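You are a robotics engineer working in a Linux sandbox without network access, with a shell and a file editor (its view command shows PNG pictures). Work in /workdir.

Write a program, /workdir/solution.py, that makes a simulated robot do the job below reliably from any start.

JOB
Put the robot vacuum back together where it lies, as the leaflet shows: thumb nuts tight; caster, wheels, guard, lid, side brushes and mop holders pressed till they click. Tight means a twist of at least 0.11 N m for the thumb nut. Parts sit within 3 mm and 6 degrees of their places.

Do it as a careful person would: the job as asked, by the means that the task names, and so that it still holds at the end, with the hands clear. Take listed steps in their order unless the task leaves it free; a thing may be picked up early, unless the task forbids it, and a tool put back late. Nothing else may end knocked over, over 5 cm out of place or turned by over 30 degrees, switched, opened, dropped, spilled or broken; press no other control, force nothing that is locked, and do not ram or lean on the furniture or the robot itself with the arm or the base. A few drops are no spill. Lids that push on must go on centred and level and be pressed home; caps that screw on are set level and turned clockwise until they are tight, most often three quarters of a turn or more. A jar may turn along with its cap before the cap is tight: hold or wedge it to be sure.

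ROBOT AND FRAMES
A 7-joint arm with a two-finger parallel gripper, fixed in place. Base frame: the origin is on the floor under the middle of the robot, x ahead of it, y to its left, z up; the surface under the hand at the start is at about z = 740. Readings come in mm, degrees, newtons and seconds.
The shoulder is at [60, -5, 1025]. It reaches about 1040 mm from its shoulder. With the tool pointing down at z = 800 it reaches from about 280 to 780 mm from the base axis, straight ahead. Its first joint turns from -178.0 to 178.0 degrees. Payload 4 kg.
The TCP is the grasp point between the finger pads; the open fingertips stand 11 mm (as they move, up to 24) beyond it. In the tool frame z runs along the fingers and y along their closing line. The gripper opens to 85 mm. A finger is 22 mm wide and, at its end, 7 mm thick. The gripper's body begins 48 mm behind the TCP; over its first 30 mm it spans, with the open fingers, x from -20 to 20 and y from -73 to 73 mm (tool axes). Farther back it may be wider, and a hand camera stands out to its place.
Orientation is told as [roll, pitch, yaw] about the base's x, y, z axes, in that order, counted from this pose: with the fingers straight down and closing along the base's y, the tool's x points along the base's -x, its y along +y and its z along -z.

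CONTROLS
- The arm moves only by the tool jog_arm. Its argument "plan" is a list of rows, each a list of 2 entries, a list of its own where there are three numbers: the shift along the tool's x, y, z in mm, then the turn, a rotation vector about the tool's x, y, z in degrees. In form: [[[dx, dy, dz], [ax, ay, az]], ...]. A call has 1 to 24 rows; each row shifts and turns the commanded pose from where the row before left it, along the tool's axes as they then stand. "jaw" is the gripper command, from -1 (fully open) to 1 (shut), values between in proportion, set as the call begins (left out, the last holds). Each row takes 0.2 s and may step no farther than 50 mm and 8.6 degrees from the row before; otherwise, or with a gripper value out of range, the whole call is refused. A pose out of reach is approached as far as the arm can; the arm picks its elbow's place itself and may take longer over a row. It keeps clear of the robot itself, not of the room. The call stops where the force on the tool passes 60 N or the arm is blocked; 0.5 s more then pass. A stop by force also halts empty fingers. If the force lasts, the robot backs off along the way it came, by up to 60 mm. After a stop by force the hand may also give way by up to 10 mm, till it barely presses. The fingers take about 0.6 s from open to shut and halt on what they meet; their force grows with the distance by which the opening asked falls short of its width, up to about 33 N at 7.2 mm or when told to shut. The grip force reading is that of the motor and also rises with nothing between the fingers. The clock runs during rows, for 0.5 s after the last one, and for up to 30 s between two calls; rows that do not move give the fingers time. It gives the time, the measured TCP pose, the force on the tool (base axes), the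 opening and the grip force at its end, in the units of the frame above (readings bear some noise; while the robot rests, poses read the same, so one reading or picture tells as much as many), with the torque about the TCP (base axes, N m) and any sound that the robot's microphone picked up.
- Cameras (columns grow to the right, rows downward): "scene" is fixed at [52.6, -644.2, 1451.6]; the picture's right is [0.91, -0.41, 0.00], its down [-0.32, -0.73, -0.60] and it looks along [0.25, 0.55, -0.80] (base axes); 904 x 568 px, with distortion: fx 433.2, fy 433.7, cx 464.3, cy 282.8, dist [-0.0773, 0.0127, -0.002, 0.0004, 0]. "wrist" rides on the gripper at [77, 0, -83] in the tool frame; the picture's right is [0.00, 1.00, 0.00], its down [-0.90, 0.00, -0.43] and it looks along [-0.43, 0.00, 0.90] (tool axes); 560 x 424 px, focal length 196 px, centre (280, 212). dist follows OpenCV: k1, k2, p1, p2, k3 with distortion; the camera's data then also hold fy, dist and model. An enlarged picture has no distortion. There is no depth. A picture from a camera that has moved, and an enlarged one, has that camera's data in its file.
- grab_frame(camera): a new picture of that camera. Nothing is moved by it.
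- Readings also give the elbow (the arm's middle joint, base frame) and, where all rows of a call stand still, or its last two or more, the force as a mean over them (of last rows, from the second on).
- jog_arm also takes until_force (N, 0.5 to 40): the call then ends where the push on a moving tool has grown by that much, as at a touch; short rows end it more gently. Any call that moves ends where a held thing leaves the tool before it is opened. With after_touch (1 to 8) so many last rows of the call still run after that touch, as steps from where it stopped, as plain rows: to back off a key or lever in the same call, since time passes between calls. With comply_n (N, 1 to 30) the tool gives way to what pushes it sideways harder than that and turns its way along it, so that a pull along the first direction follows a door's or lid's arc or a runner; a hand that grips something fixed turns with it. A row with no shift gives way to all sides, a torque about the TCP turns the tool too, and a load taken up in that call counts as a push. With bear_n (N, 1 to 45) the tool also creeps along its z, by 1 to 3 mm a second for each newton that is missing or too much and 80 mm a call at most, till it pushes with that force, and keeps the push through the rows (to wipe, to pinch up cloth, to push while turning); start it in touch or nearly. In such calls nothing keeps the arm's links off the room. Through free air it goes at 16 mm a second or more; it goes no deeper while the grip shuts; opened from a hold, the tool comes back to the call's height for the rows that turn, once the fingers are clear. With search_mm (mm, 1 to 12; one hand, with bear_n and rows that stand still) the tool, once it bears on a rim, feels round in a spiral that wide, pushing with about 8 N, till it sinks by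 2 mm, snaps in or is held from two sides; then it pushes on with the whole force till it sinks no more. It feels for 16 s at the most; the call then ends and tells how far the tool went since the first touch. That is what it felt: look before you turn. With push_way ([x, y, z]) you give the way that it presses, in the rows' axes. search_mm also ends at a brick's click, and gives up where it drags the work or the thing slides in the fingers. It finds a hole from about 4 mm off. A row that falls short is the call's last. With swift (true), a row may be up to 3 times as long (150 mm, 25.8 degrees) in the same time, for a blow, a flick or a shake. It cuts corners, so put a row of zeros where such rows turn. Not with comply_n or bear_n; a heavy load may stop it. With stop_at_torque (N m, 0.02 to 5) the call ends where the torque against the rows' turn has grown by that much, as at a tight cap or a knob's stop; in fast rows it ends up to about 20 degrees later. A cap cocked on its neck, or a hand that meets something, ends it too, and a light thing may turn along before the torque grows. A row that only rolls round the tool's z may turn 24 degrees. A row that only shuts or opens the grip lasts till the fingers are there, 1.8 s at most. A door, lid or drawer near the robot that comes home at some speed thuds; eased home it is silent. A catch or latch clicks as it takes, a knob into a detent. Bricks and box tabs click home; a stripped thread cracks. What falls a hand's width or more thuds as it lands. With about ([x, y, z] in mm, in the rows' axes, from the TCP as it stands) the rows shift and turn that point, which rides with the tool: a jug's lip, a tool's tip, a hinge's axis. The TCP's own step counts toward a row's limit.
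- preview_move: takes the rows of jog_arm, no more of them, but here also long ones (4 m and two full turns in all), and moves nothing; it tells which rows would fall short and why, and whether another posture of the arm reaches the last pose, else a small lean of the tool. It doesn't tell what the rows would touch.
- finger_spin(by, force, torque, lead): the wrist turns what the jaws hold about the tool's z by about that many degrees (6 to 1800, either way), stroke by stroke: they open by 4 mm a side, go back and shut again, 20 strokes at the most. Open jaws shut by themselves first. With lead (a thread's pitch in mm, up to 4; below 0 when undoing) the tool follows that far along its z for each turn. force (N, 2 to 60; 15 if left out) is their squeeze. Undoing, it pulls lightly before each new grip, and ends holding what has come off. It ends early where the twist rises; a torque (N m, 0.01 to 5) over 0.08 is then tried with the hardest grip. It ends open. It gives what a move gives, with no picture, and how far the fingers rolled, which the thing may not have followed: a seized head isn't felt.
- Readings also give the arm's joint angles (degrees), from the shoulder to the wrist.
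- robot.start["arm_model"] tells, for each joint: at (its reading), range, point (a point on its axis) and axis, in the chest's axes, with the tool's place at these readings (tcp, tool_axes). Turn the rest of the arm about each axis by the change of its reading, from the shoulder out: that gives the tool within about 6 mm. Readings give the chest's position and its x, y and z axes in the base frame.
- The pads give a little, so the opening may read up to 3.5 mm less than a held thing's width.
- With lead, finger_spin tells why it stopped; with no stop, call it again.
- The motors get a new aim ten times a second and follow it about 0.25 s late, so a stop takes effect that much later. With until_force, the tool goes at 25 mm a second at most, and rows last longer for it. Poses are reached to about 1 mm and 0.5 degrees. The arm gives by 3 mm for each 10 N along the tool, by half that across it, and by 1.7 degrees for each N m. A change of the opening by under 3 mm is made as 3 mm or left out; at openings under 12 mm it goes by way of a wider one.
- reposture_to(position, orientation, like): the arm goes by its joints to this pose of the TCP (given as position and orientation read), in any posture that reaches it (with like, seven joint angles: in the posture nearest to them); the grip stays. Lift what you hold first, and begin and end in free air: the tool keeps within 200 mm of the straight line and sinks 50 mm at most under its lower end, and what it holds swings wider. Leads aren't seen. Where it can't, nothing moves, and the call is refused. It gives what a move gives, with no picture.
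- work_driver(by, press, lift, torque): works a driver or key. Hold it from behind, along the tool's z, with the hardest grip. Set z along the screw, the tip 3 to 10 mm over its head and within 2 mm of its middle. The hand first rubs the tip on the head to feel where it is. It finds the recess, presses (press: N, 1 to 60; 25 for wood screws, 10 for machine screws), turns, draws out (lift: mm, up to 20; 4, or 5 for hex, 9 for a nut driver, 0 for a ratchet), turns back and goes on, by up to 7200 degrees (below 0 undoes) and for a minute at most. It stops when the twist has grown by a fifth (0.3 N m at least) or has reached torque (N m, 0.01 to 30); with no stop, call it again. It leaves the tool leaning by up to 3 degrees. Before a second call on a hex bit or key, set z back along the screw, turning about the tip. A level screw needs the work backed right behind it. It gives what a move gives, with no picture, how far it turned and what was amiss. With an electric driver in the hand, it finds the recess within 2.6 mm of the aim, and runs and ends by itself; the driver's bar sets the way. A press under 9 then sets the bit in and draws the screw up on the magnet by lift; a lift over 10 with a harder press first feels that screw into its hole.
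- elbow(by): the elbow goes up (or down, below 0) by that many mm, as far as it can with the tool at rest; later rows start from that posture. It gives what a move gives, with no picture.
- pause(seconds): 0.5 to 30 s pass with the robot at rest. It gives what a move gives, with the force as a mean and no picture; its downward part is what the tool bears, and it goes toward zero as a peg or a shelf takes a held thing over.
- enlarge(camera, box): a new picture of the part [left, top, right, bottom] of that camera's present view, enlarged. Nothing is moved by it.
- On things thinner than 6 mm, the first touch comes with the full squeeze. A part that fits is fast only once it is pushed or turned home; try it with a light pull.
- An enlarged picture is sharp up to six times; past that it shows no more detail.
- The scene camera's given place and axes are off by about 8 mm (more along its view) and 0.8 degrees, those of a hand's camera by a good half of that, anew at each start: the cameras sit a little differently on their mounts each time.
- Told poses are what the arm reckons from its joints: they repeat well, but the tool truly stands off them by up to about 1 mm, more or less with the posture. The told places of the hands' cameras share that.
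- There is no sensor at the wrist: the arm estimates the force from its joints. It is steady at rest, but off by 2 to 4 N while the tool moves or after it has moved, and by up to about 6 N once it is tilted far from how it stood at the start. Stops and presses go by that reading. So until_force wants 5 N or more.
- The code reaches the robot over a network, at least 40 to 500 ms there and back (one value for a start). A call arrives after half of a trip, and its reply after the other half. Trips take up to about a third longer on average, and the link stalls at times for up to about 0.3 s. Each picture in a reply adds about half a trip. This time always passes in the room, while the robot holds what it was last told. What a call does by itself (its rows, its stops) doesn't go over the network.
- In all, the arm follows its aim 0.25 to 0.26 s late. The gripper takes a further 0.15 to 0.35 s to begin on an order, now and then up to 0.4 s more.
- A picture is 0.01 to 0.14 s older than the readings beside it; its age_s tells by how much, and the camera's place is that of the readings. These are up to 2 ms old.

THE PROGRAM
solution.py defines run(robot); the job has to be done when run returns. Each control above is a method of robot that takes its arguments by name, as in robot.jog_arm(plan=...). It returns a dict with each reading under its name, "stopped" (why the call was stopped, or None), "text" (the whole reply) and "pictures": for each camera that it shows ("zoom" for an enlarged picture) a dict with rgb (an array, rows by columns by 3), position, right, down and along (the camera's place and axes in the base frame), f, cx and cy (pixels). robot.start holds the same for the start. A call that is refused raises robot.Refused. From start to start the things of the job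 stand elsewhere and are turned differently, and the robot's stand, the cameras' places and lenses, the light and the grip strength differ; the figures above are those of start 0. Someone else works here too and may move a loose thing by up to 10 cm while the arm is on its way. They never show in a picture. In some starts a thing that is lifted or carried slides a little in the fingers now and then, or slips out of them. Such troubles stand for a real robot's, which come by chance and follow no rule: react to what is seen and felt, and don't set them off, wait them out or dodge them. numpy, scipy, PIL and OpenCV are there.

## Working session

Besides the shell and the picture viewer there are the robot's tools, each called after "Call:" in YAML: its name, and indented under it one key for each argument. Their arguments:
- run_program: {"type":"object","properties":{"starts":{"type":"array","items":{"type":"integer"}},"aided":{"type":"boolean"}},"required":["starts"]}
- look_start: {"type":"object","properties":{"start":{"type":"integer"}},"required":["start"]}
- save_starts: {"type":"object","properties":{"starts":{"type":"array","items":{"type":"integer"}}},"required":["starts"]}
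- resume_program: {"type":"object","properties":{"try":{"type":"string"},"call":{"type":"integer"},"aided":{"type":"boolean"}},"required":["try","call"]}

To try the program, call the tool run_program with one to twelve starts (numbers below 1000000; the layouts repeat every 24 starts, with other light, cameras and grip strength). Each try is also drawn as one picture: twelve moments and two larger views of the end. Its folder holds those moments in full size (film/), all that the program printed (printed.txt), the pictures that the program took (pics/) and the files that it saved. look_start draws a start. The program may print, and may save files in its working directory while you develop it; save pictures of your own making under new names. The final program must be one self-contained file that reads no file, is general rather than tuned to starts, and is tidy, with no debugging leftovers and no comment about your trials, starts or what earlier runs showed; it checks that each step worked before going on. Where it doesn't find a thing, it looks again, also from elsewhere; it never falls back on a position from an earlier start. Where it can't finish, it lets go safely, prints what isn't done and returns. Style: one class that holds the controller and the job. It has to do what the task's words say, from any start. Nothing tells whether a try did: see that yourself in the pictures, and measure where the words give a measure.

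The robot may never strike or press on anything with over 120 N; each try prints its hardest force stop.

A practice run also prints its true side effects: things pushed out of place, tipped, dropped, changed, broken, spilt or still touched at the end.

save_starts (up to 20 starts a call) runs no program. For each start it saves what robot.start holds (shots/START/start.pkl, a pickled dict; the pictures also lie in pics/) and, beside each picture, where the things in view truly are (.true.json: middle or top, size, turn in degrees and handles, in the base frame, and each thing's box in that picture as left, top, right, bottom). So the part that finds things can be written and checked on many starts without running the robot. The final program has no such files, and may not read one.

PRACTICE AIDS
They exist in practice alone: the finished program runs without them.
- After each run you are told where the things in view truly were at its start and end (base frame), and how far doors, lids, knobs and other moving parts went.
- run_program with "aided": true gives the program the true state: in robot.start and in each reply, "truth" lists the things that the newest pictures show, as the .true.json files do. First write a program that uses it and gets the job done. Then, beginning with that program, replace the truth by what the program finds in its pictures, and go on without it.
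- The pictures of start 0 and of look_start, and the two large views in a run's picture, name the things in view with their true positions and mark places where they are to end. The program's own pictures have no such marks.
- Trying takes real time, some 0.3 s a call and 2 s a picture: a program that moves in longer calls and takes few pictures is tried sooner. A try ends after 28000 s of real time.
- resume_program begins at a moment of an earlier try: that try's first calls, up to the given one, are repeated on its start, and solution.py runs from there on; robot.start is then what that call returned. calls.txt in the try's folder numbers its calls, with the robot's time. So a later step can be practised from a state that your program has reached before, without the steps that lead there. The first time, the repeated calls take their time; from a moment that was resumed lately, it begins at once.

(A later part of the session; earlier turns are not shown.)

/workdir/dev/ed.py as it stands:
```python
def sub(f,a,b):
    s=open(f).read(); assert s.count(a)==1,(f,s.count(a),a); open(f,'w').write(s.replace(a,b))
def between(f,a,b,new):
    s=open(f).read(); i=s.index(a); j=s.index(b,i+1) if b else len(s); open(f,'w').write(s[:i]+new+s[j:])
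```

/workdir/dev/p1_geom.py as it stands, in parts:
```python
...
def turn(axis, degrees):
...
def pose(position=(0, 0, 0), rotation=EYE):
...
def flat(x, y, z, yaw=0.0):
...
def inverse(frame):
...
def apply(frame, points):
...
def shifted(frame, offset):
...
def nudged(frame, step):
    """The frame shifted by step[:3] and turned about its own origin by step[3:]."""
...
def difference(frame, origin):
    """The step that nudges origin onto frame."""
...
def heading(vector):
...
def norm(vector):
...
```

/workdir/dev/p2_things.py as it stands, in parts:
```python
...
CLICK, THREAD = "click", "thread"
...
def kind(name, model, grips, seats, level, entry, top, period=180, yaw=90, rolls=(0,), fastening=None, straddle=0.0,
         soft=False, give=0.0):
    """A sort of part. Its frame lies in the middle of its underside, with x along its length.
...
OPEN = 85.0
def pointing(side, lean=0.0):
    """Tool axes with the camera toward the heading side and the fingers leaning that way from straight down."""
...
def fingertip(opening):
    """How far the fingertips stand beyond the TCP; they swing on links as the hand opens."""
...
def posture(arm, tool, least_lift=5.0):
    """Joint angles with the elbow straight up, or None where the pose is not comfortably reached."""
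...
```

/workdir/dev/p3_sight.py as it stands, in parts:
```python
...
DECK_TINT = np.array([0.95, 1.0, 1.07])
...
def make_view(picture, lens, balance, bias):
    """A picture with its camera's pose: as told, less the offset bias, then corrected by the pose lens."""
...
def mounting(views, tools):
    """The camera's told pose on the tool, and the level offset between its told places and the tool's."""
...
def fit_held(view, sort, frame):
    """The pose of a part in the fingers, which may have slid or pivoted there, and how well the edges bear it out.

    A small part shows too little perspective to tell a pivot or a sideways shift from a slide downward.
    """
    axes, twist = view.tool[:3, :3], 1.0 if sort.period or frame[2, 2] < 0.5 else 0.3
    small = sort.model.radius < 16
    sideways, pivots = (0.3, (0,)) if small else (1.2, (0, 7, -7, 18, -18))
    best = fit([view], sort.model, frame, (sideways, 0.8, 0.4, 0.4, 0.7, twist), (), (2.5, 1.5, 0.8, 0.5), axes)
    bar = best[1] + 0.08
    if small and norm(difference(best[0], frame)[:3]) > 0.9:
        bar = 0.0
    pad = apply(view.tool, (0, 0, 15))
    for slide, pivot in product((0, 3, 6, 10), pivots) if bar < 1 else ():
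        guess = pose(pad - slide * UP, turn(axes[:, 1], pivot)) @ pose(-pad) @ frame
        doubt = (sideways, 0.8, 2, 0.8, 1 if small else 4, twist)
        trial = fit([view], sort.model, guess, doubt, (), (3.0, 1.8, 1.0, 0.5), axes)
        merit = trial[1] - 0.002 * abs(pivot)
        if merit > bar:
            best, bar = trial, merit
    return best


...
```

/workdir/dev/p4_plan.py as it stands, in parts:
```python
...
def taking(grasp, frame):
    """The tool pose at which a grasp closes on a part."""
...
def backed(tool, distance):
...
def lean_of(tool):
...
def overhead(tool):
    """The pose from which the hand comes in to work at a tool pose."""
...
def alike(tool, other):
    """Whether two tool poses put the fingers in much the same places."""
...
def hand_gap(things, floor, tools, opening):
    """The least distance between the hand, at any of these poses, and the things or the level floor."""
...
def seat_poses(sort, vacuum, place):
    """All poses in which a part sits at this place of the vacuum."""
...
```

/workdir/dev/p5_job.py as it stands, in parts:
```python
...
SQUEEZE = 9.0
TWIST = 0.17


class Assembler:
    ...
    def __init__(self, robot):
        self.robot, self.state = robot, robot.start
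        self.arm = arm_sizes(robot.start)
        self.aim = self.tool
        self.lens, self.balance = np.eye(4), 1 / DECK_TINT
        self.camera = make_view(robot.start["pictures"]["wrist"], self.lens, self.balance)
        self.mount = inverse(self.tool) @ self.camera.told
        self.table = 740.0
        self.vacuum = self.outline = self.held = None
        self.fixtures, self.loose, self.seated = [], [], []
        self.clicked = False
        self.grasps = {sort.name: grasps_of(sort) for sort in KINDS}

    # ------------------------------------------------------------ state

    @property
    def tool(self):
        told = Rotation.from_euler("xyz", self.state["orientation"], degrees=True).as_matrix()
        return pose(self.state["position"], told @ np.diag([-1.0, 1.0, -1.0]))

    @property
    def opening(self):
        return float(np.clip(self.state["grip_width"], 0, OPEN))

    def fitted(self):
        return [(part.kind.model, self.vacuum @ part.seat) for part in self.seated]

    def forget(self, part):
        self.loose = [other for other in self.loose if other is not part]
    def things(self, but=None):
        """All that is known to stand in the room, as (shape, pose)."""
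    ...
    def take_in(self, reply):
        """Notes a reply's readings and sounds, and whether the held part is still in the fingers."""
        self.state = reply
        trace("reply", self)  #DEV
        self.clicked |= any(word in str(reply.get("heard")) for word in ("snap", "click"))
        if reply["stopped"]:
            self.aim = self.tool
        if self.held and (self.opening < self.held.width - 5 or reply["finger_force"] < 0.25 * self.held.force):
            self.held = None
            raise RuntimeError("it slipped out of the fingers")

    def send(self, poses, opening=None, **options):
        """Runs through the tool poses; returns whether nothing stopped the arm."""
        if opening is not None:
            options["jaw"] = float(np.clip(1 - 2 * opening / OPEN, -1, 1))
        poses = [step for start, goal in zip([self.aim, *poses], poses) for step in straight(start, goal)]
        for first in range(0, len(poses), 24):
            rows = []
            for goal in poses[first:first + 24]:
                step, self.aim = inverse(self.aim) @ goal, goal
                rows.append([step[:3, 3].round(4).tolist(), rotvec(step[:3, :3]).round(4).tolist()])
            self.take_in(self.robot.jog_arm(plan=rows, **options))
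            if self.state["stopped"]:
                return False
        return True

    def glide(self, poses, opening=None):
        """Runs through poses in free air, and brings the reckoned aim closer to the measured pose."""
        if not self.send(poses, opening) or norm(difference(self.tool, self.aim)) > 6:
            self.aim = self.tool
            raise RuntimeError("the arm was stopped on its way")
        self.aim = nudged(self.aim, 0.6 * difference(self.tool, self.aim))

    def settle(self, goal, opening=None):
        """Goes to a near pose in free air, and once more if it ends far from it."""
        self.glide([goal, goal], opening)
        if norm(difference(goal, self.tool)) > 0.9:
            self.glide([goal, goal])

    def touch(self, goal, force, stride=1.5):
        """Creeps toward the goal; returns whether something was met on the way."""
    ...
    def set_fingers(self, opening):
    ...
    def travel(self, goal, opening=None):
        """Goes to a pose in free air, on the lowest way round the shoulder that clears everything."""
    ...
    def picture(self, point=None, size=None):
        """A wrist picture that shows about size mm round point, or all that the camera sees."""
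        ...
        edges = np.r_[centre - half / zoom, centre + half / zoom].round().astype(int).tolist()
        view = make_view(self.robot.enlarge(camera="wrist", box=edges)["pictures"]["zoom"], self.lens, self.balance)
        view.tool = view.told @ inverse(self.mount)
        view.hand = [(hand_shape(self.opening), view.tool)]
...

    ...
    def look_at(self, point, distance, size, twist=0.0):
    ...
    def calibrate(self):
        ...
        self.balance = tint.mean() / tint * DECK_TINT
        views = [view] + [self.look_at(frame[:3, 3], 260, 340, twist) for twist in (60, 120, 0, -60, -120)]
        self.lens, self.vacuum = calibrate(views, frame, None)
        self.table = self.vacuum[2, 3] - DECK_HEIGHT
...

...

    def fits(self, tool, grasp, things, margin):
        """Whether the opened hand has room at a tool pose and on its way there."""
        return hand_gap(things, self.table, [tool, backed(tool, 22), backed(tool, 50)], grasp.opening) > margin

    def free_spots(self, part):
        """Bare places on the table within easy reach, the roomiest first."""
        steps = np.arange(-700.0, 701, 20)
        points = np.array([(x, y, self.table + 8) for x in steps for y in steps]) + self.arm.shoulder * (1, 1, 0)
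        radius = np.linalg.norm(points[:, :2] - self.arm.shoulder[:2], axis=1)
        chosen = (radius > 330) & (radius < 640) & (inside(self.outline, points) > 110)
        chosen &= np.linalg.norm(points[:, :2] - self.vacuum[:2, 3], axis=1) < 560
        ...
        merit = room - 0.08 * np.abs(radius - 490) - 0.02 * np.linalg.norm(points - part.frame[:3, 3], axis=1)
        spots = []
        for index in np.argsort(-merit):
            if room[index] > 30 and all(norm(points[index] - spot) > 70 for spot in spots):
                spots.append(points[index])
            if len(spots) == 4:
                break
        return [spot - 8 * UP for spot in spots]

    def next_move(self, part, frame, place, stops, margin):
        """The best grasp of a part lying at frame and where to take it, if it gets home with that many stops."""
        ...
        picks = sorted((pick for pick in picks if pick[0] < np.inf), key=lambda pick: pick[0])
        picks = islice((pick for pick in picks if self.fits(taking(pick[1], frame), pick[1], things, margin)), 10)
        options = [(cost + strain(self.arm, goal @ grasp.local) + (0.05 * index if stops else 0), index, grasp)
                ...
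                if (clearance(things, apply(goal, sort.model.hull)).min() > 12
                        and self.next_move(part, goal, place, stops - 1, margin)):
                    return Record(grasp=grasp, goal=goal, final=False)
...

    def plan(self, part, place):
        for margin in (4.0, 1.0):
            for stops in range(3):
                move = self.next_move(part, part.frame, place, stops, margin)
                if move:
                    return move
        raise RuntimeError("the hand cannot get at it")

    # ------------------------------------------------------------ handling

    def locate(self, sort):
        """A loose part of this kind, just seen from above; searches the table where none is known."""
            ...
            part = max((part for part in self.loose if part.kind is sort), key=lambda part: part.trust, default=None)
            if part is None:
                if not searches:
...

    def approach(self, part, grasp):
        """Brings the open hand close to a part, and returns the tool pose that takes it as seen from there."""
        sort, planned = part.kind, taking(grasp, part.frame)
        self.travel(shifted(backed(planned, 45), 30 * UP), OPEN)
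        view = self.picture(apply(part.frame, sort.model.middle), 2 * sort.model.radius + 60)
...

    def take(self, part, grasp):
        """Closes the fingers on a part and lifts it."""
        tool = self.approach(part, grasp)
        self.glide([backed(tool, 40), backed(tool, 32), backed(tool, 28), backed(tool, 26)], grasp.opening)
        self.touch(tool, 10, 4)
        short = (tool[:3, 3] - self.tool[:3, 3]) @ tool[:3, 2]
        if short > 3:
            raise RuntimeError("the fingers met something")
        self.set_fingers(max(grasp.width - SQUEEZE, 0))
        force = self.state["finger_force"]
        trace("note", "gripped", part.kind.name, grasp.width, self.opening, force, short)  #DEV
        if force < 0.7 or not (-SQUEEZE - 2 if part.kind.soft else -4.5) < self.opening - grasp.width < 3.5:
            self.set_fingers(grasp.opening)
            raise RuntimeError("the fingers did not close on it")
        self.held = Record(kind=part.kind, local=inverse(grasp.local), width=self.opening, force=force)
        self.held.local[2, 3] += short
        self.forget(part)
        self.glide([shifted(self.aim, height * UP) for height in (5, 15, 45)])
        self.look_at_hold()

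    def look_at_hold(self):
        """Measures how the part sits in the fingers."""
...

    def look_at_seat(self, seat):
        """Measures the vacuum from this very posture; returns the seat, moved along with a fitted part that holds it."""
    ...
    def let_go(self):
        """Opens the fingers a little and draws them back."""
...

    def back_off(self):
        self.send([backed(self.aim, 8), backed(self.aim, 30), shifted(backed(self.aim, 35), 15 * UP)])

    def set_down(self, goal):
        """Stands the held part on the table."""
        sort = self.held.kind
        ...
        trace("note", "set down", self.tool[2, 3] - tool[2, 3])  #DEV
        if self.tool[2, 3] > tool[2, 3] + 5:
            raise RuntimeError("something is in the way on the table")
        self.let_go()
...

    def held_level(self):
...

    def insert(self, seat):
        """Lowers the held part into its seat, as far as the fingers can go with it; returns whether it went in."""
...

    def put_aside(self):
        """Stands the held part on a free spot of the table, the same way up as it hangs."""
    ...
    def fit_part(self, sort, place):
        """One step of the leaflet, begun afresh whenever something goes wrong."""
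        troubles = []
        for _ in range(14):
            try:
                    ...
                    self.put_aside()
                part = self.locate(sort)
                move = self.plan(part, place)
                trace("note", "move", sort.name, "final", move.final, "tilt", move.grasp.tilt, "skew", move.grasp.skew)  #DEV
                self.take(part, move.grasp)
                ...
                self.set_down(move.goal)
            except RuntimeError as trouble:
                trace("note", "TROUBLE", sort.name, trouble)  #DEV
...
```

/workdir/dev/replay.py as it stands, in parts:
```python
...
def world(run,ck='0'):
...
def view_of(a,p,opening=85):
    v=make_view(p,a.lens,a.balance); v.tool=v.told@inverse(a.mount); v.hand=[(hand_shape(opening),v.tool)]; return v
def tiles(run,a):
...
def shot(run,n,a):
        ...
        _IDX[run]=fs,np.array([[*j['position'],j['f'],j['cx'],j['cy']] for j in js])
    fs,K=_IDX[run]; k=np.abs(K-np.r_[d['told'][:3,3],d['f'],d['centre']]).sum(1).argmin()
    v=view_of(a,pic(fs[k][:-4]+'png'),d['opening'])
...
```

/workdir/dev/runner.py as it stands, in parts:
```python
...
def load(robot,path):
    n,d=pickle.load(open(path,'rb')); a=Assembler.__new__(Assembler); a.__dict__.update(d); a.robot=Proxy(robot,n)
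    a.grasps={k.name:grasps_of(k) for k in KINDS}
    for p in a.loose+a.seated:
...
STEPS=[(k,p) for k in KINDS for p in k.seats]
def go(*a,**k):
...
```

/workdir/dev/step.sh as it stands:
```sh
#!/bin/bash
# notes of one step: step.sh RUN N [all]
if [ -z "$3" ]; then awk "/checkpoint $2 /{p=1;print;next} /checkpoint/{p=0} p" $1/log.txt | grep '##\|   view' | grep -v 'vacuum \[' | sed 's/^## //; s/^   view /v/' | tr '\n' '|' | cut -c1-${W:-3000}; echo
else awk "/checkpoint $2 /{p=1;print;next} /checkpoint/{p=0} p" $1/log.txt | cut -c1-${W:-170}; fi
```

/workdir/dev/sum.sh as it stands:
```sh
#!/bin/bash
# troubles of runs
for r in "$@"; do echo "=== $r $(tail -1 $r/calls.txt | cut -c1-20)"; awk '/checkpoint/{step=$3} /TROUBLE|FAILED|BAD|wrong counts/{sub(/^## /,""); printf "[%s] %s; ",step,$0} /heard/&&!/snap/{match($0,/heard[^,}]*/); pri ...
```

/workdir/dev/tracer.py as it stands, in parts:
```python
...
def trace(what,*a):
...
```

```bash
cd /workdir/dev; python3 - <<'E'
from ed import *
f='p3_sight.py'
between(f,'    small = sort.model.radius < 16','        merit = trial[1]','''    firm, loose, pivots = (1.2, 0.8, 0.4, 0.4, 0.7, twist), (1.5, 0.8, 2, 0.8, 4, twist), (0, 7, -7, 18, -18)
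    if sort.model.radius < 16:
        firm, loose, pivots = (0.3, 0.8, 1.5, 0.3, 0.3, twist), (0.3, 0.8, 2, 0.3, 0.3, twist), (0,)
    best = fit([view], sort.model, frame, firm, (), (2.5, 1.5, 0.8, 0.5), axes)
    bar = best[1] + 0.08
    pad = apply(view.tool, (0, 0, 15))
    for slide, pivot in product((0, 3, 6, 10), pivots) if bar < 1 else ():
        guess = pose(pad - slide * UP, turn(axes[:, 1], pivot)) @ pose(-pad) @ frame
        trial = fit([view], sort.model, guess, loose, (), (3.0, 1.8, 1.0, 0.5), axes)
''')
f='p5_job.py'
sub(f,'''        self.lens, self.balance = np.eye(4), 1 / DECK_TINT
        self.camera = make_view(robot.start["pictures"]["wrist"], self.lens, self.balance)
''','''        self.lens, self.balance, self.bias = np.eye(4), 1 / DECK_TINT, np.zeros(3)
        self.camera = make_view(robot.start["pictures"]["wrist"], self.lens, self.balance, self.bias)
''')
sub(f,"self.fixtures, self.loose, self.seated = [], [], []","self.fixtures, self.loose, self.seated, self.mishaps = [], [], [], []")
sub(f,'''        if reply["stopped"]:
            self.aim = self.tool
''','''        if self.halted:
            self.aim = self.tool
''')
sub(f,'''    def fitted(self):''','''    @property
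    def halted(self):
        """Whether the last call was stopped or fell short."""
        return bool(self.state["stopped"]) or any(key.startswith("out of reach") for key in self.state)

    def fitted(self):''')
sub(f,'''            if self.state["stopped"]:
                return False''','''            if self.halted:
                return False''')
between(f,'    def glide(','    def settle(','''    def glide(self, poses, opening=None):
        """Runs through poses in free air, and brings the reckoned aim closer to the measured pose."""
        if not self.send(poses, opening):
            raise RuntimeError("the arm was stopped on its way")
        error = difference(self.tool, self.aim)
        self.aim = nudged(self.aim, error * (0.6 if norm(error) < 2.5 else 1.0))

''')
sub(f,'''        view = make_view(self.robot.enlarge(camera="wrist", box=edges)["pictures"]["zoom"], self.lens, self.balance)
''','''        zoomed = self.robot.enlarge(camera="wrist", box=edges)["pictures"]["zoom"]
        view = make_view(zoomed, self.lens, self.balance, self.bias)
''')
sub(f,'''        views = [view] + [self.look_at(frame[:3, 3], 260, 340, twist) for twist in (60, 120, 0, -60, -120)]
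''','''        views, tools = [view], [self.tool]
        for twist in (60, 120, 90, 0, -60, -120, -90):
            views.append(self.look_at(frame[:3, 3], 260 if twist % 60 == 0 else 320, 340, twist))
            tools.append(self.tool)
        self.mount, self.bias = mounting(views, tools)
        trace("note", "mount", self.mount[:3, 3], self.bias)  #DEV
        for view in views:
            view.frame = view.told = shifted(view.told, -self.bias)
''')
between(f,'    def fits(','    def free_spots','''    def fits(self, tool, grasp, things, margin):
        """Whether the opened hand has room at a tool pose and on its way there."""
        return hand_gap(things, self.table, [tool, backed(tool, 22), backed(tool, 50)], grasp.opening) > margin

    def can_take(self, part, frame, grasp, margin, shunned):
        tool = taking(grasp, frame)
        return (not any(alike(tool, other) for other in shunned) and self.fits(tool, grasp, self.things(part), margin)
                and self.fits(tool, grasp, [(part.kind.model, frame)], 0.3))

''')
sub(f,'''        spots = []
        for index in np.argsort(-merit):
            if room[index] > 30 and all(norm(points[index] - spot) > 70 for spot in spots):
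                spots.append(points[index])
            if len(spots) == 4:
                break
        return [spot - 8 * UP for spot in spots]''','''        spots, taken = [], [tool[:2, 3] for tool in self.mishaps]
        for index in np.argsort(-merit):
            if room[index] > 30 and all(norm(points[index, :2] - other) > 70 for other in taken):
                spots.append(points[index] - 8 * UP)
                taken.append(points[index, :2])
            if len(spots) == 4:
                break
        return spots''')
sub(f,"def next_move(self, part, frame, place, stops, margin):","def next_move(self, part, frame, place, stops, margin, shunned):")
sub(f,"if self.fits(taking(pick[1], frame), pick[1], things, margin)), 10)","if self.can_take(part, frame, pick[1], margin, shunned)), 10)")
sub(f,"self.next_move(part, goal, place, stops - 1, margin))","self.next_move(part, goal, place, stops - 1, margin, shunned))")
between(f,'    def plan(','    # ------------------------------------------------------------ handling','''    def plan(self, part, place):
        """The next move of a part toward its place, by a grasp that has not failed yet if there is one."""
        for shunned, margin, stops in product([self.mishaps, []][not self.mishaps:], (4.0, 1.0), range(3)):
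            move = self.next_move(part, part.frame, place, stops, margin, shunned)
            if move:
                return move
        return None

''')
between(f,'    def locate(','            if part is None:','''    def locate(self, sort, place):
        """A loose part of this kind, just seen from above; searches the table where none is known."""
        searches = [0, 70, -70]
        for _ in range(12):
            parts = sorted((part for part in self.loose if part.kind is sort), key=lambda part: -part.trust)
            part = next((part for part in parts if part is parts[-1] or self.plan(part, place)), None)
''')
sub(f,"self.travel(shifted(backed(planned, 45), 30 * UP), OPEN)","self.travel(overhead(planned), OPEN)")
between(f,'    def take(self','    def look_at_hold','''    def take(self, part, grasp):
        """Closes the fingers on a part and lifts it."""
        self.mishaps.append(taking(grasp, part.frame))
        tool = self.approach(part, grasp)
        self.glide([backed(tool, 40), backed(tool, 32), backed(tool, 28), backed(tool, 26)], grasp.opening)
        if self.touch(tool, 10, 4) or (inverse(self.tool) @ tool)[2, 3] > 2:
            raise RuntimeError("the fingers met something")
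        self.set_fingers(max(grasp.width - SQUEEZE, 0))
        force, miss = self.state["finger_force"], (inverse(self.tool) @ tool)[:3, 3]
        trace("note", "gripped", part.kind.name, grasp.width, self.opening, force, miss)  #DEV
        if force < 0.7 or not (-SQUEEZE - 2 if part.kind.soft else -4.5) < self.opening - grasp.width < 3.5:
            self.set_fingers(grasp.opening)
            raise RuntimeError("the fingers did not close on it")
        self.held = Record(kind=part.kind, local=shifted(inverse(grasp.local), miss * (1, 0, 1)), width=self.opening,
                           force=force)
        self.forget(part)
        self.mishaps.pop()
        self.glide([shifted(self.aim, height * UP) for height in (5, 15, 45)])
        self.look_at_hold()

''')
between(f,'    def back_off','    def set_down','''    def back_off(self):
        self.send([backed(self.aim, 8), backed(self.aim, 30), *[shifted(backed(self.aim, 35), 15 * UP)] * 2])
        self.aim = self.tool

''')
sub(f,'''        if self.tool[2, 3] > tool[2, 3] + 5:
''','''        if self.tool[2, 3] > tool[2, 3] + 8:
            self.mishaps.append(goal)
''')
between(f,'    def insert(','    def put_aside','''    def align(self, seat):
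        """Brings the held part just over its seat; returns the tool pose that would have it seated."""
        sort, tool = self.held.kind, self.vacuum @ seat @ inverse(self.held.local)
        rise = sort.entry - sort.level
        if norm(difference(shifted(tool, rise * UP), self.aim)) > 30:
            self.travel(shifted(tool, (rise + 30) * UP))
        for height in (10, 3):
            self.look_at_hold()
            tool = self.look_at_seat(seat) @ inverse(self.held.local)
            if lean_of(tool) > 28 or posture(self.arm, tool) is None:
                raise RuntimeError("it has turned too far in the fingers")
            self.settle(shifted(tool, (rise + height) * UP))
        return tool

    def insert(self, seat, feel):
        """Lowers the held part into its seat, as far as the fingers can go with it; returns whether it went in."""
        sort, tool = self.held.kind, self.align(seat)
        tips = apply(inverse(self.held.local), [(x, 0, fingertip(self.opening)) for x in (-11, 11)])
        lowest = max(sort.level - 12, min(sort.entry, 0) + 1 - tips[:, 2].min())
        deep = max(sort.entry - (2.3 if sort.fastening == THREAD else 4), sort.level + 1.8, lowest + 1)

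        def went_in():
            trace("note", "lowered", self.held_level(), deep, lowest, self.clicked)  #DEV
            return self.clicked or self.held_level() < deep

        self.touch(shifted(tool, (lowest - sort.level) * UP), 8)
        if not went_in() and sort.fastening == CLICK:
            self.touch(shifted(self.aim, -10 * UP), 20)
        elif self.held_level() < deep:
            return True
        if not went_in() and feel and sort.entry >= 0:
            self.send([self.aim] * 3, bear_n=6 if sort.soft else 12, search_mm=3)
            self.aim = self.tool
            trace("note", "searched", self.held_level(), self.state.get("the tool went since the first touch"), (self.state["stopped"] or "")[18:60])  #DEV
            self.touch(shifted(self.aim, -10 * UP if self.held_level() > lowest + 1 else -UP), 8)
        if went_in():
            return True
        self.send([shifted(self.aim, (sort.entry + 14 - self.held_level()) * UP)] * 3)
        self.aim = self.tool
        return False

    def tighten(self, part):
        """Runs the nut between the fingers down its stud; returns whether it came tight."""
        self.held, stud = None, (self.vacuum @ part.seat)[:3, 3]
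        for degrees in (360, *[720] * 6):
            self.take_in(self.robot.finger_spin(by=degrees, force=20, torque=TWIST, lead=PITCH))
            self.aim, reason = self.tool, self.state["stopped"] or ""
            trace("note", "spun", self.tool[:3, 3] - stud - fingertip(22) * UP, lean_of(self.tool), self.state.get("fingers rolled"), reason)  #DEV
            if reason:
                break
            self.settle(pose(stud + (fingertip(22) + 4) * UP, pointing(heading(self.tool[:3, 0]))))
        self.back_off()
        return "twist" in reason

    def push_home(self, part, side):
        """Presses on a part with the fingertips; returns whether it then stands as high as it should."""
        sort = part.kind
        tool = pose(apply(self.vacuum @ part.seat, (0, 0, sort.top + fingertip(sort.straddle))), pointing(side))
        above = shifted(tool, (sort.entry - sort.level + 14) * UP)
        if norm(difference(above, self.aim)[3:]) > 30:
            self.travel(shifted(above, 10 * UP))
        self.glide([above] * 4, sort.straddle)
        self.touch(shifted(tool, -32 * UP), 36 if sort.fastening == CLICK else 6 if sort.soft else 12, 2.5)
        proud = self.tool[2, 3] - tool[2, 3]
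        trace("note", "pushed", proud, self.clicked)  #DEV
        self.send([above, above])
        self.aim = self.tool
        return -1.4 - sort.give < proud < 1.4

    def seat(self, goal):
        """Puts the held part into its seat and fastens it."""
        sort = self.held.kind
        part, self.clicked = Record(kind=sort, seat=inverse(self.vacuum) @ goal), False
        if not any(self.insert(part.seat, feel) for feel in (False, True, True)):
            raise RuntimeError("it does not go into its seat")
        side = heading(self.tool[:3, 0])
        if sort.fastening == THREAD:
            self.clicked = self.tighten(part)
        else:
            self.let_go()
        self.seated.append(part)
        if not any(self.push_home(part, side) and (self.clicked or not sort.fastening) for _ in range(3)):
            trace("note", "BAD SEAT", sort.name, self.clicked)  #DEV
            print("BAD SEAT", sort.name, self.clicked)  #DEV

''')
sub(f,"TWIST = 0.17\n","TWIST = 0.17\nPITCH = 1.0\n")
sub(f,'''                part = self.locate(sort)
                move = self.plan(part, place)
''','''                part = self.locate(sort, place)
                move = self.plan(part, place)
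                if move is None:
                    raise RuntimeError("the hand cannot get at it")
''')
sub(f,"except RuntimeError as trouble:","except (RuntimeError, self.robot.Refused) as trouble:")
sub(f,'''        troubles = []
''','''        troubles, self.mishaps = [], []
''')
sub('runner.py',"    a.grasps={k.name","    a.__dict__.setdefault('bias',np.zeros(3)); a.__dict__.setdefault('mishaps',[])\n    a.grasps={k.name")
sub('replay.py',"v=make_view(p,a.lens,a.balance);","v=make_view(p,a.lens,a.balance,a.bias);")
sub('replay.py',"np.r_[d['told'][:3,3],d['f']","np.r_[d['told'][:3,3]+a.bias,d['f']")
E
cat > plantest.py <<'E'
from replay import *
import time
def sim(run,verbose=True):
    a=world(run); out=[]
    for k,place in STEPS:
        parts=sorted((p for p in a.loose if p.kind is k),key=lambda p:-p.trust); t=time.time()
        if not parts: out.append(k.name[-6:]+':NONE'); continue
        part=next(p for p in parts if p is parts[-1] or a.plan(p,place)); seq=[]
        for n in range(5):
            m=a.plan(part,place)
            if not m: seq.append('FAIL'); break
            tool=taking(m.grasp,part.frame); gap=hand_gap(a.things(part),-1e3,[tool],m.grasp.opening)
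            seq.append('%d/%d/w%d%s'%(lean_of(tool),lean_of(m.goal@m.grasp.local),m.grasp.width,('s%d'%m.grasp.skew if m.grasp.skew else '')+('g%.0f'%gap if gap<5 else '')))
            if m.final: break
            part.frame=m.goal
        a.forget(part); a.seated.append(Record(kind=k,seat=inverse(a.vacuum)@seat_poses(k,a.vacuum,place)[0]))
        if len(seq)>1 or not seq[0].startswith('0/0') or 'g' in seq[0]: out.append(k.name[-6:]+':'+','.join(seq)+('(%.0fs)'%(time.time()-t) if time.time()-t>5 else ''))
    print(run,' '.join(out),flush=True)
if __name__=='__main__':
    for r in sys.argv[1:]: sim(r)
E
time python3 plantest.py 014_start{1,4,6,7,17,21}
```

```text
014_start1 caster:0/0/w30,30/59/w30,0/0/w30 y pack:15/14/w38 mb nut:30/29/w22,0/0/w22  brush:30/29/w26,0/0/w26  brush:15/14/w26  wheel:30/30/w62,14/75/w60,0/0/w20  wheel:15/15/w62,14/75/w60,0/0/w20 op pad:30/29/w58,0/0/w58
014_start4 caster:0/0/w41,29/59/w30,0/0/w30 y pack:44/45/w38,0/0/w38  cover:45/45/w40s-12,0/0/w12 mb nut:30/29/w22,0/0/w22 mb nut:15/14/w22,0/0/w22  brush:14/14/w26  wheel:14/75/w60,0/0/w20  wheel:44/44/w62,14/75/w60,0/0/w20
014_start6 y pack:15/14/w38  brush:30/29/w26,0/0/w26  wheel:15/75/w60,0/0/w20  wheel:0/0/w62,15/75/w60,0/0/w20 op pad:14/14/w58 op pad:15/14/w58
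014_start7 tridge:15/14/w26 caster:0/0/w30,30/59/w30,0/0/w30 y pack:0/0/w76,0/0/w38 mb nut:30/29/w22,0/0/w22 mb nut:14/15/w22,0/0/w22 ssette:15/14/w11,0/0/w56 filter:15/14/w42  wheel:45/45/w62,15/75/w60,0/0/w20  wheel:0/0/w60,15/75/w60,0/0/w20
014_start17  cover:15/14/w40 filter:15/14/w74,0/0/w42  brush:44/45/w26,0/0/w26  wheel:15/75/w60,0/0/w20  wheel:15/75/w60,0/0/w20 op pad:60/59/w58,0/0/w58
014_start21 caster:0/0/w30,30/59/w30,0/0/w30 mb nut:14/14/w22,0/0/w22 mb nut:15/14/w22,0/0/w22  brush:29/29/w26,0/0/w26  wheel:15/75/w60,0/0/w20  wheel:60/30/w60,0/0/w20 holder:15/14/w24
real	0m11.288s
user	0m11.391s
sys	0m0.040s
```

```bash
cd /workdir; cat > solution.py <<'E'
import sys; sys.path.insert(0,'/workdir/dev')
from runner import *
def run(robot): go(robot,None,0,8)
E
```

```text
(no output)
```

Call:
run_program:
  starts: [7,21]
  aided: true

```text
start 7: the program ran to its end; ended at 1156 s after 466 calls; force stops 0; side effects: none; picture: runs/015_start7/film.png
truly, at the start (base frame, mm): robot vacuum middle [487.0, 215.0, 780.0], turned -89.0 degrees; battery pack middle [454.0, 431.0, 755.0], turned -177.0 degrees; battery cover middle [439.0, 557.0, 747.0], turned -84.0 degrees; brush roller middle [246.0, 463.0, 754.0], turned 83.0 degrees; water cartridge middle [787.0, -45.0, 756.0], turned -176.0 degrees; dust cassette middle [256.0, 3.0, 760.0], turned -77.0 degrees; foam filter middle [356.0, -37.0, 746.0], turned -106.0 degrees; pleated filter middle [269.0, -110.0, 747.0], turned -91.0 degrees; mop pad middle [620.0, -14.0, 747.0], turned -101.0 degrees; mop pad middle [562.0, -149.0, 747.0], turned -79.0 degrees; thumb nut middle [422.0, 773.0, 746.0], turned -65.0 degrees; thumb nut middle [306.0, 752.0, 746.0], turned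 -125.0 degrees; ball caster middle [253.0, 692.0, 755.0], turned 95.0 degrees; drive wheel middle [583.0, 483.0, 758.0], turned -135.0 degrees; drive wheel middle [667.0, 607.0, 758.0], turned 87.0 degrees; roller guard middle [344.0, 566.0, 748.0], turned -88.0 degrees
truly, at the end (base frame, mm): robot vacuum middle [487.0, 215.0, 780.0], turned -89.0 degrees; battery cover middle [568.0, 215.0, 813.0], turned -89.0 degrees; brush roller middle [487.0, 215.0, 793.0], turned 90.0 degrees; water cartridge middle [429.0, 214.0, 800.0], turned -89.0 degrees; dust cassette middle [256.0, 3.0, 760.0], turned -77.0 degrees; foam filter middle [356.0, -37.0, 746.0], turned -106.0 degrees; pleated filter middle [269.0, -110.0, 747.0], turned -91.0 degrees; mop pad middle [620.0, -14.0, 747.0], turned -101.0 degrees; mop pad middle [562.0, -149.0, 747.0], turned -79.0 degrees; thumb nut middle [567.0, 267.0, 816.0], turned 23.0 degrees; thumb nut middle [568.0, 165.0, 816.0], turned 162.0 degrees; ball caster middle [619.0, 216.0, 807.0], turned -88.0 degrees; drive wheel middle [583.0, 483.0, 758.0], turned -135.0 degrees; drive wheel middle [667.0, 607.0, 758.0], turned 87.0 degrees; roller guard middle [487.0, 215.0, 810.0], turned -89.0 degrees; side brush middle [502.0, -261.0, 748.0], turned -73.0 degrees

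start 21: the program ran to its end; ended at 1046 s after 430 calls; force stops 0; side effects: none; picture: runs/015_start21/film.png
truly, at the start (base frame, mm): robot vacuum middle [389.0, -290.0, 780.0], turned -135.0 degrees; battery pack middle [690.0, -223.0, 755.0], turned -72.0 degrees; battery cover middle [653.0, 118.0, 747.0], turned 169.0 degrees; brush roller middle [468.0, 34.0, 754.0], turned -144.0 degrees; water cartridge middle [52.0, -568.0, 756.0], turned -127.0 degrees; dust cassette middle [109.0, -351.0, 760.0], turned -147.0 degrees; foam filter middle [190.0, -440.0, 746.0], turned -144.0 degrees; pleated filter middle [-23.0, -657.0, 747.0], turned 74.0 degrees; mop pad middle [125.0, -505.0, 747.0], turned 61.0 degrees; mop pad middle [314.0, -623.0, 747.0], turned 179.0 degrees; thumb nut middle [779.0, -140.0, 746.0], turned -138.0 degrees; thumb nut middle [779.0, 9.0, 746.0], turned 156.0 degrees; ball caster middle [637.0, -50.0, 755.0], turned -86.0 degrees; drive wheel middle [601.0, -145.0, 758.0], turned -166.0 degrees; drive wheel middle [707.0, -95.0, 758.0], turned 84.0 degrees; roller guard middle [536.0, -31.0, 748.0], turned -132.0 degrees
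truly, at the end (base frame, mm): robot vacuum middle [389.0, -290.0, 780.0], turned -135.0 degrees; battery cover middle [446.0, -347.0, 813.0], turned 45.0 degrees; brush roller middle [389.0, -290.0, 793.0], turned -135.0 degrees; water cartridge middle [348.0, -249.0, 800.0], turned -135.0 degrees; dust cassette middle [109.0, -351.0, 760.0], turned -147.0 degrees; foam filter middle [190.0, -440.0, 746.0], turned -144.0 degrees; pleated filter middle [-23.0, -657.0, 747.0], turned 74.0 degrees; mop pad middle [125.0, -505.0, 747.0], turned 61.0 degrees; mop pad middle [314.0, -623.0, 747.0], turned 179.0 degrees; thumb nut middle [410.0, -383.0, 816.0], turned 170.0 degrees; thumb nut middle [482.0, -310.0, 816.0], turned 116.0 degrees; ball caster middle [482.0, -383.0, 807.0], turned -135.0 degrees; drive wheel middle [601.0, -145.0, 758.0], turned -166.0 degrees; drive wheel middle [707.0, -95.0, 758.0], turned 84.0 degrees; roller guard middle [389.0, -290.0, 810.0], turned -135.0 degrees; side brush middle [158.0, -605.0, 748.0], turned 167.0 degrees
```

```bash
cd /workdir; cat > dev/tab.py <<'E'
import re,glob,collections,sys
D=collections.defaultdict(list); only=[a for a in sys.argv[1:] if not a.startswith('runs')]
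for r in [a for a in sys.argv[1:] if a.startswith('runs')]:
    s=r.split('start')[1];cur=None;last=None
    for l in open(r+'/log.txt'):
        if l.startswith('## gripped'): name=' '.join(l.split()[2:4]);cur=[]; D[name].append((s,cur))
        elif cur is None: continue
        elif l.startswith('## lowered'):
            x='L%.1f'%float(l.split()[2])
            if not cur or cur[-1]!=x: cur.append(x)
        elif l.startswith('## searched'): cur.append('S%.1f'%(float(l.split()[2]))+('' if len(l.split(']')[-1].strip())>3 else '!'))
        elif l.startswith('## pushed'): cur.append('P%.1f'%float(l.split()[2]))
        elif l.startswith('## spun'): cur.append('N'+l.split(']')[1].split()[1].split('.')[0])
        elif 'snap' in l: cur.append('*')
        elif l.startswith('## TROUBLE'): cur.append('T')
for k,v in D.items():
    if only and not any(o in k for o in only): continue
    print('==',k,' | '.join(s+': '+' '.join(c)[:120] for s,c in v if c and c[0]!='T'))
E
python3 dev/tab.py runs/015_*; bash dev/sum.sh runs/015_*; grep 'mount\|lens' runs/015_*/log.txt; grep -h 'hold\|gripped' runs/015_start7/log.txt | cut -c4- | tr '\n' '|'; echo; bash dev/step.sh runs/015_start7 4 all | tail -28
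```

```text
== water cartridge 21: L-18.4 P-0.1 | 7: L-16.4 P-0.6
== ball caster 21: L-13.7 * P-0.1 | 7: L-3.7 L-3.3 L-17.0 * P-0.2
== battery pack 21: L-14.4 P-0.2 | 7: L-15.4 P-0.4
== battery cover 21: L0.3 P-0.2 | 7: L0.1 P-0.3
== thumb nut 21: L10.7 N360 N720 N720 N351 P0.2 | 21: L11.4 N360 N720 N720 N381 P0.4 | 7: L9.9 N360 N720 N720 N371 P0.1 | 7: L10.2 N360 N720 N720 N342 P-0.0
== brush roller 21: L-10.1 P-0.1 | 7: L-10.2 P0.1
== roller guard 21: L-2.2 * P1.1 | 7: L-2.6 * P-0.6
=== runs/015_start21 430 1046.2 s enlarge
[] wrong counts {}; 
=== runs/015_start7 466 1155.8 s enlarge
[] wrong counts {'foam filter': 2}; 
runs/015_start21/log.txt:## mount [76.79 -0.06 -83.07] [0.46 0.68 0.00]
runs/015_start21/log.txt:## lens [4.09 0.80 5.21 0.21 -0.30 -0.64] [388.17 -289.55 806.88]
runs/015_start21/log.txt:## lens [4.09 0.44 6.42 0.21 -0.31 -0.63] [388.14 -289.53 805.62]
runs/015_start7/log.txt:## mount [76.87 0.02 -82.92] [0.78 -0.24 0.00]
runs/015_start7/log.txt:## lens [-1.07 -1.69 -7.64 -0.46 0.09 -0.38] [487.11 214.37 804.89]
runs/015_start7/log.txt:## lens [-1.08 -1.43 -8.62 -0.47 0.10 -0.40] [487.12 214.38 805.91]
gripped water cartridge 26 26.00 34.50 [-0.34 -0.55 0.79]|hold [0.00 0.26 -0.06 0.04 0.07 0.00] 0.97|hold [0.35 -0.01 0.02 0.01 0.01 -0.25] 0.89|hold [0.01 0.11 -0.05 0.02 0.07 -0.09] 0.91|gripped ball caster 30 30.00 34.60 [-0.57 -0.01 0.16]|hold [0.30 0.24 -0.01 -0.01 0.03 0.17] 0.85|hold [-0.02 0.13 -0.03 0.00 0.04 0.07] 0.93|gripped ball caster 30 30.00 34.50 [0.36 -1.06 1.06]|hold [0.12 0.33 -0.57 0.13 0.71 0.13] 1.00|hold [0.18 0.14 -0.03 0.03 -0.04 -0.04] 1.00|gripped ball caster 30 30.00 34.00 [0.14 -0.26 0.81]|hold [0.23 0.44 -0.04 0.03 -0.01 0.03] 0.89|hold [-0.62 0.12 2.19 0.08 2.35 -0.08] 0.95|hold [-0.05 -0.04 -0.01 0.01 0.00 -0.08] 0.93|hold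 [0.02 0.21 -0.02 0.01 -0.00 0.04] 0.85|hold [0.00 -0.09 -0.01 -0.00 -0.01 -0.09] 0.84|gripped battery pack 76 76.00 28.80 [-0.10 0.17 0.04]|hold [0.49 0.31 0.01 0.07 -0.10 -0.25] 0.93|hold [-0.21 0.17 -0.06 0.02 -0.05 0.06] 0.95|gripped battery pack 38 38.00 28.40 [0.43 0.26 0.63]|hold [-0.21 0.39 0.09 0.08 0.13 -0.30] 0.96|hold [0.09 0.12 -0.12 0.03 -0.25 -0.41] 0.89|hold [0.12 0.02 -0.12 0.01 -0.08 -0.14] 0.94|gripped battery cover 40 40.00 34.10 [-0.05 0.11 0.25]|hold [0.46 0.50 -0.16 -0.03 -0.03 -0.19] 0.89|hold [-0.03 0.01 -0.01 0.01 -0.11 0.02] 0.84|hold [-0.02 0.00 -0.04 0.01 -0.17 -0.00] 0.88|gripped thumb nut 22.50 22.40 28.10 [-0.07 -0.42 0.23]|hold [0.02 0.25 0.33 0.01 -0.00 0.00] 0.76|hold [0.01 0.20 0.17 0.00 -0.00 0.00] 0.90|gripped thumb nut 22.50 22.80 29.40 [-0.02 -0.79 0.53]|hold [-0.01 0.48 0.00 0.01 -0.01 0.00] 0.87|hold [-0.00 0.09 0.02 0.00 -0.00 -0.00] 0.89|hold [-0.01 0.01 0.01 0.00 -0.01 -0.00] 0.82|gripped thumb nut 22.50 22.80 29.00 [-0.24 0.51 0.45]|hold [0.00 0.35 0.01 0.01 -0.00 0.00] 0.88|hold [0.00 0.15 -0.12 0.00 -0.00 0.00] 0.85|gripped thumb nut 22.50 22.80 34.90 [0.16 -0.37 0.02]|hold [-0.03 0.42 -0.54 0.01 -0.00 0.00] 0.88|hold [-0.01 0.10 -0.05 0.01 -0.01 0.00] 0.88|hold [-0.00 0.04 0.03 0.00 -0.01 0.00] 0.87|gripped brush roller 26 26.80 29.80 [-0.45 0.67 0.21]|hold [0.45 -0.09 0.01 -0.01 -0.10 -0.25] 0.88|hold [0.04 -0.12 0.01 -0.00 -0.03 0.06] 0.88|hold [-0.08 -0.02 0.00 0.00 -0.01 0.02] 0.88|gripped roller guard 58 58.00 34.60 [-0.47 -0.56 -0.05]|hold [0.34 0.63 -0.15 -0.02 0.09 -0.41] 0.76|hold [0.05 -0.11 -0.14 0.01 -0.05 -0.02] 0.74|hold [0.04 0.01 -0.09 -0.01 -0.01 0.02] 0.69|
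   view 79
## vacuum [0.16 0.30 0.02 -0.00 0.00 -0.07] 0.96
   view 80
   t592 [566.90 267.30 856.60] lean 0 F [0.40 0.30 0.70] w 22.80 29.50 j3 -3 j7 2 err 0.6  
## hold [-0.01 0.01 0.01 0.00 -0.01 -0.00] 0.82
   view 81
## vacuum [0.08 -0.03 -0.02 -0.00 0.00 0.02] 0.95
   view 82
   t594 [567.20 267.40 849.60] lean 0 F [-0.40 -1.00 1.10] w 22.80 29.70 j3 -3 j7 2 err 0.7  
   t597 [566.90 266.80 842.60] lean 0 F [0.90 0.50 2.20] w 22.80 29.80 j3 -3 j7 2 err 11.5 stopped in row 10: TOUCH 
## lowered 9.92 11.70 -1.57 False
   t619 [566.40 266.70 841.40] lean 0 F [-0.70 0.30 1.00] w 34.80 0.00 j3 38 j7 -154 err 179.7  {'fingers rolled': 360.0, 'strokes': 3}
## spun [-0.94 0.43 7.76] 0.22 360.00 
   t621 [567.60 265.80 837.20] lean 0 F [-0.90 0.40 1.40] w 34.80 0.10 j3 38 j7 -154 err 0.7  
   t678 [567.10 266.80 835.60] lean 1 F [-1.30 0.60 0.50] w 34.80 0.10 j3 37 j7 -154 err 2.2  {'fingers rolled': 720.0, 'strokes': 5}
## spun [-0.24 0.53 1.96] 0.95 720.00 
   t680 [567.10 266.90 837.80] lean 0 F [-0.60 -0.40 -0.30] w 34.80 0.00 j3 38 j7 -155 err 0.8  
   t737 [567.50 267.10 835.80] lean 0 F [-0.30 -0.60 0.90] w 34.80 0.10 j3 37 j7 -155 err 2.1  {'fingers rolled': 720.0, 'strokes': 5}
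## spun [0.16 0.83 2.16] 0.30 720.00 
   t738 [568.10 266.20 838.30] lean 0 F [-0.30 -1.20 0.30] w 34.80 0.00 j3 37 j7 -155 err 1.0  
   t740 [566.60 266.60 837.20] lean 0 F [-0.40 -0.80 0.40] w 34.80 0.10 j3 37 j7 -155 err 1.0  
   t788 [566.20 266.70 836.80] lean 0 F [-1.60 0.00 -0.30] w 34.40 0.00 j3 -2 j7 -19 err 158.7 the twist at the wrist rose to the torque asked for {'fingers rolled': 371.
## spun [-1.14 0.43 3.16] 0.14 371.00 the twist at the wrist rose to the torque asked for
   t789 [566.70 266.90 887.10] lean 0 F [-0.50 -0.40 0.10] w 34.40 0.00 j3 -2 j7 -19 err 0.6  
   t791 [567.30 266.30 869.60] lean 0 F [-0.80 -1.20 0.90] w 0.00 28.20 j3 -8 j7 -1 err 0.9  
   t795 [566.70 265.60 846.00] lean 0 F [-2.70 -1.30 2.30] w 0.00 28.00 j3 -7 j7 -1 err 32.1 stopped in row 14: TOUCH 
## pushed 0.06 True
   t796 [567.90 266.80 870.20] lean 0 F [-1.00 -0.20 -0.20] w 0.00 28.20 j3 -8 j7 -1 err 0.8  
```

```bash
cd /workdir; grep checkpoint runs/015_start7/log.txt | tail -3; cat > solution.py <<'E'
import sys; sys.path.insert(0,'/workdir/dev')
from runner import *
def run(robot):
    a=load(robot,'/workdir/runs/015_start7/ck_6.pkl')
    for part,way in zip(a.seated[-2:],(-1,1)):
        stud=(a.vacuum@part.seat)[:3,3]; tool=pose(stud+(fingertip(22)+2.5)*UP,pointing(20))
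        a.travel(shifted(tool,30*UP),36); a.settle(tool); a.set_fingers(0); out=[]
        out.append(a.state['moment'][2])
        for k in range(16):
            a.send([a.aim@flat(0,0,0,way*0.7)]*3); out.append((round(heading(a.tool[:3,0])-20,1),a.state['moment'][2],a.state.get('heard')) )
        print(way,[o if not isinstance(o,tuple) or o[2] else o[:2] for o in out]); a.set_fingers(36); a.back_off()
E
```

```text
#### checkpoint 6 call 409
#### checkpoint 7 call 437
#### checkpoint 8 call 463
```

Call:
resume_program:
  try: "015_start7"
  call: 409
  aided: true

```text
start 7: the program ran to its end; ended at 1131 s after 44 calls; force stops 0; side effects: none; picture: runs/016_start7/film.png
truly, at the start (base frame, mm): robot vacuum middle [487.0, 215.0, 780.0], turned -89.0 degrees; battery pack middle [454.0, 431.0, 755.0], turned -177.0 degrees; battery cover middle [439.0, 557.0, 747.0], turned -84.0 degrees; brush roller middle [246.0, 463.0, 754.0], turned 83.0 degrees; water cartridge middle [787.0, -45.0, 756.0], turned -176.0 degrees; dust cassette middle [256.0, 3.0, 760.0], turned -77.0 degrees; foam filter middle [356.0, -37.0, 746.0], turned -106.0 degrees; pleated filter middle [269.0, -110.0, 747.0], turned -91.0 degrees; mop pad middle [620.0, -14.0, 747.0], turned -101.0 degrees; mop pad middle [562.0, -149.0, 747.0], turned -79.0 degrees; thumb nut middle [422.0, 773.0, 746.0], turned -65.0 degrees; thumb nut middle [306.0, 752.0, 746.0], turned -125.0 degrees; ball caster middle [253.0, 692.0, 755.0], turned 95.0 degrees; drive wheel middle [583.0, 483.0, 758.0], turned -135.0 degrees; drive wheel middle [667.0, 607.0, 758.0], turned 87.0 degrees; roller guard middle [344.0, 566.0, 748.0], turned -88.0 degrees
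truly, at the end (base frame, mm): robot vacuum middle [487.0, 215.0, 780.0], turned -89.0 degrees; battery cover middle [568.0, 215.0, 813.0], turned -89.0 degrees; brush roller middle [246.0, 463.0, 754.0], turned 83.0 degrees; water cartridge middle [430.0, 214.0, 800.0], turned -89.0 degrees; dust cassette middle [256.0, 3.0, 760.0], turned -77.0 degrees; foam filter middle [356.0, -37.0, 746.0], turned -106.0 degrees; pleated filter middle [269.0, -110.0, 747.0], turned -91.0 degrees; mop pad middle [620.0, -14.0, 747.0], turned -101.0 degrees; mop pad middle [562.0, -149.0, 747.0], turned -79.0 degrees; thumb nut middle [567.0, 267.0, 816.0], turned 34.0 degrees; thumb nut middle [568.0, 165.0, 816.0], turned 161.0 degrees; ball caster middle [619.0, 216.0, 807.0], turned -88.0 degrees; drive wheel middle [583.0, 483.0, 758.0], turned -135.0 degrees; drive wheel middle [667.0, 607.0, 758.0], turned 87.0 degrees; roller guard middle [344.0, 566.0, 748.0], turned -88.0 degrees; side brush middle [502.0, -261.0, 748.0], turned -73.0 degrees
-1 [-0.14, (np.float64(0.7), -0.08), (np.float64(1.2), -0.19), (np.float64(2.3), -0.19), (np.float64(2.8), -0.18), (np.float64(3.2), -0.19), (np.float64(4.4), -0.18), (np.float64(4.8), -0.15), (np.float64(5.6), -0.14), (np.float64(6.0), -0.07), (np.float64(7.0), -0.06), (np.float64(7.7), -0.08), (np.float64(8.2), -0.12), (np.float64(8.9), -0.1), (np.float64(9.9), -0.06), (np.float64(10.3), -0.04), (np.float64(11.1), -0.07)]
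1 [0.02, (np.float64(-0.5), 0.12), (np.float64(-1.1), 0.19), (np.float64(-1.8), 0.16), (np.float64(-2.6), 0.0), (np.float64(-3.1), 0.21), (np.float64(-4.0), 0.04), (np.float64(-4.5), 0.02), (np.float64(-5.5), 0.22), (np.float64(-5.9), 0.13), (np.float64(-6.9), 0.09), (np.float64(-7.3), 0.23), (np.float64(-8.0), 0.18), (np.float64(-8.9), 0.25), (np.float64(-9.3), 0.34), (np.float64(-10.1), 0.19), (np.float64(-10.9), 0.26)]
```

```bash
cd /workdir/dev; python3 - <<'E'
from ed import *
f='p5_job.py'
sub(f,"TWIST = 0.17","TWIST = 0.21")
sub(f,"        return -1.4 - sort.give < proud < 1.4","        allowed = 2.5 if sort.fastening == CLICK else 1.4\n        return -allowed - sort.give < proud < allowed")
E
cd ..; cat > solution.py <<'E'
import sys; sys.path.insert(0,'/workdir/dev')
from runner import *
def run(robot): go(robot,None,0,20)
E
```

```text
(no output)
```

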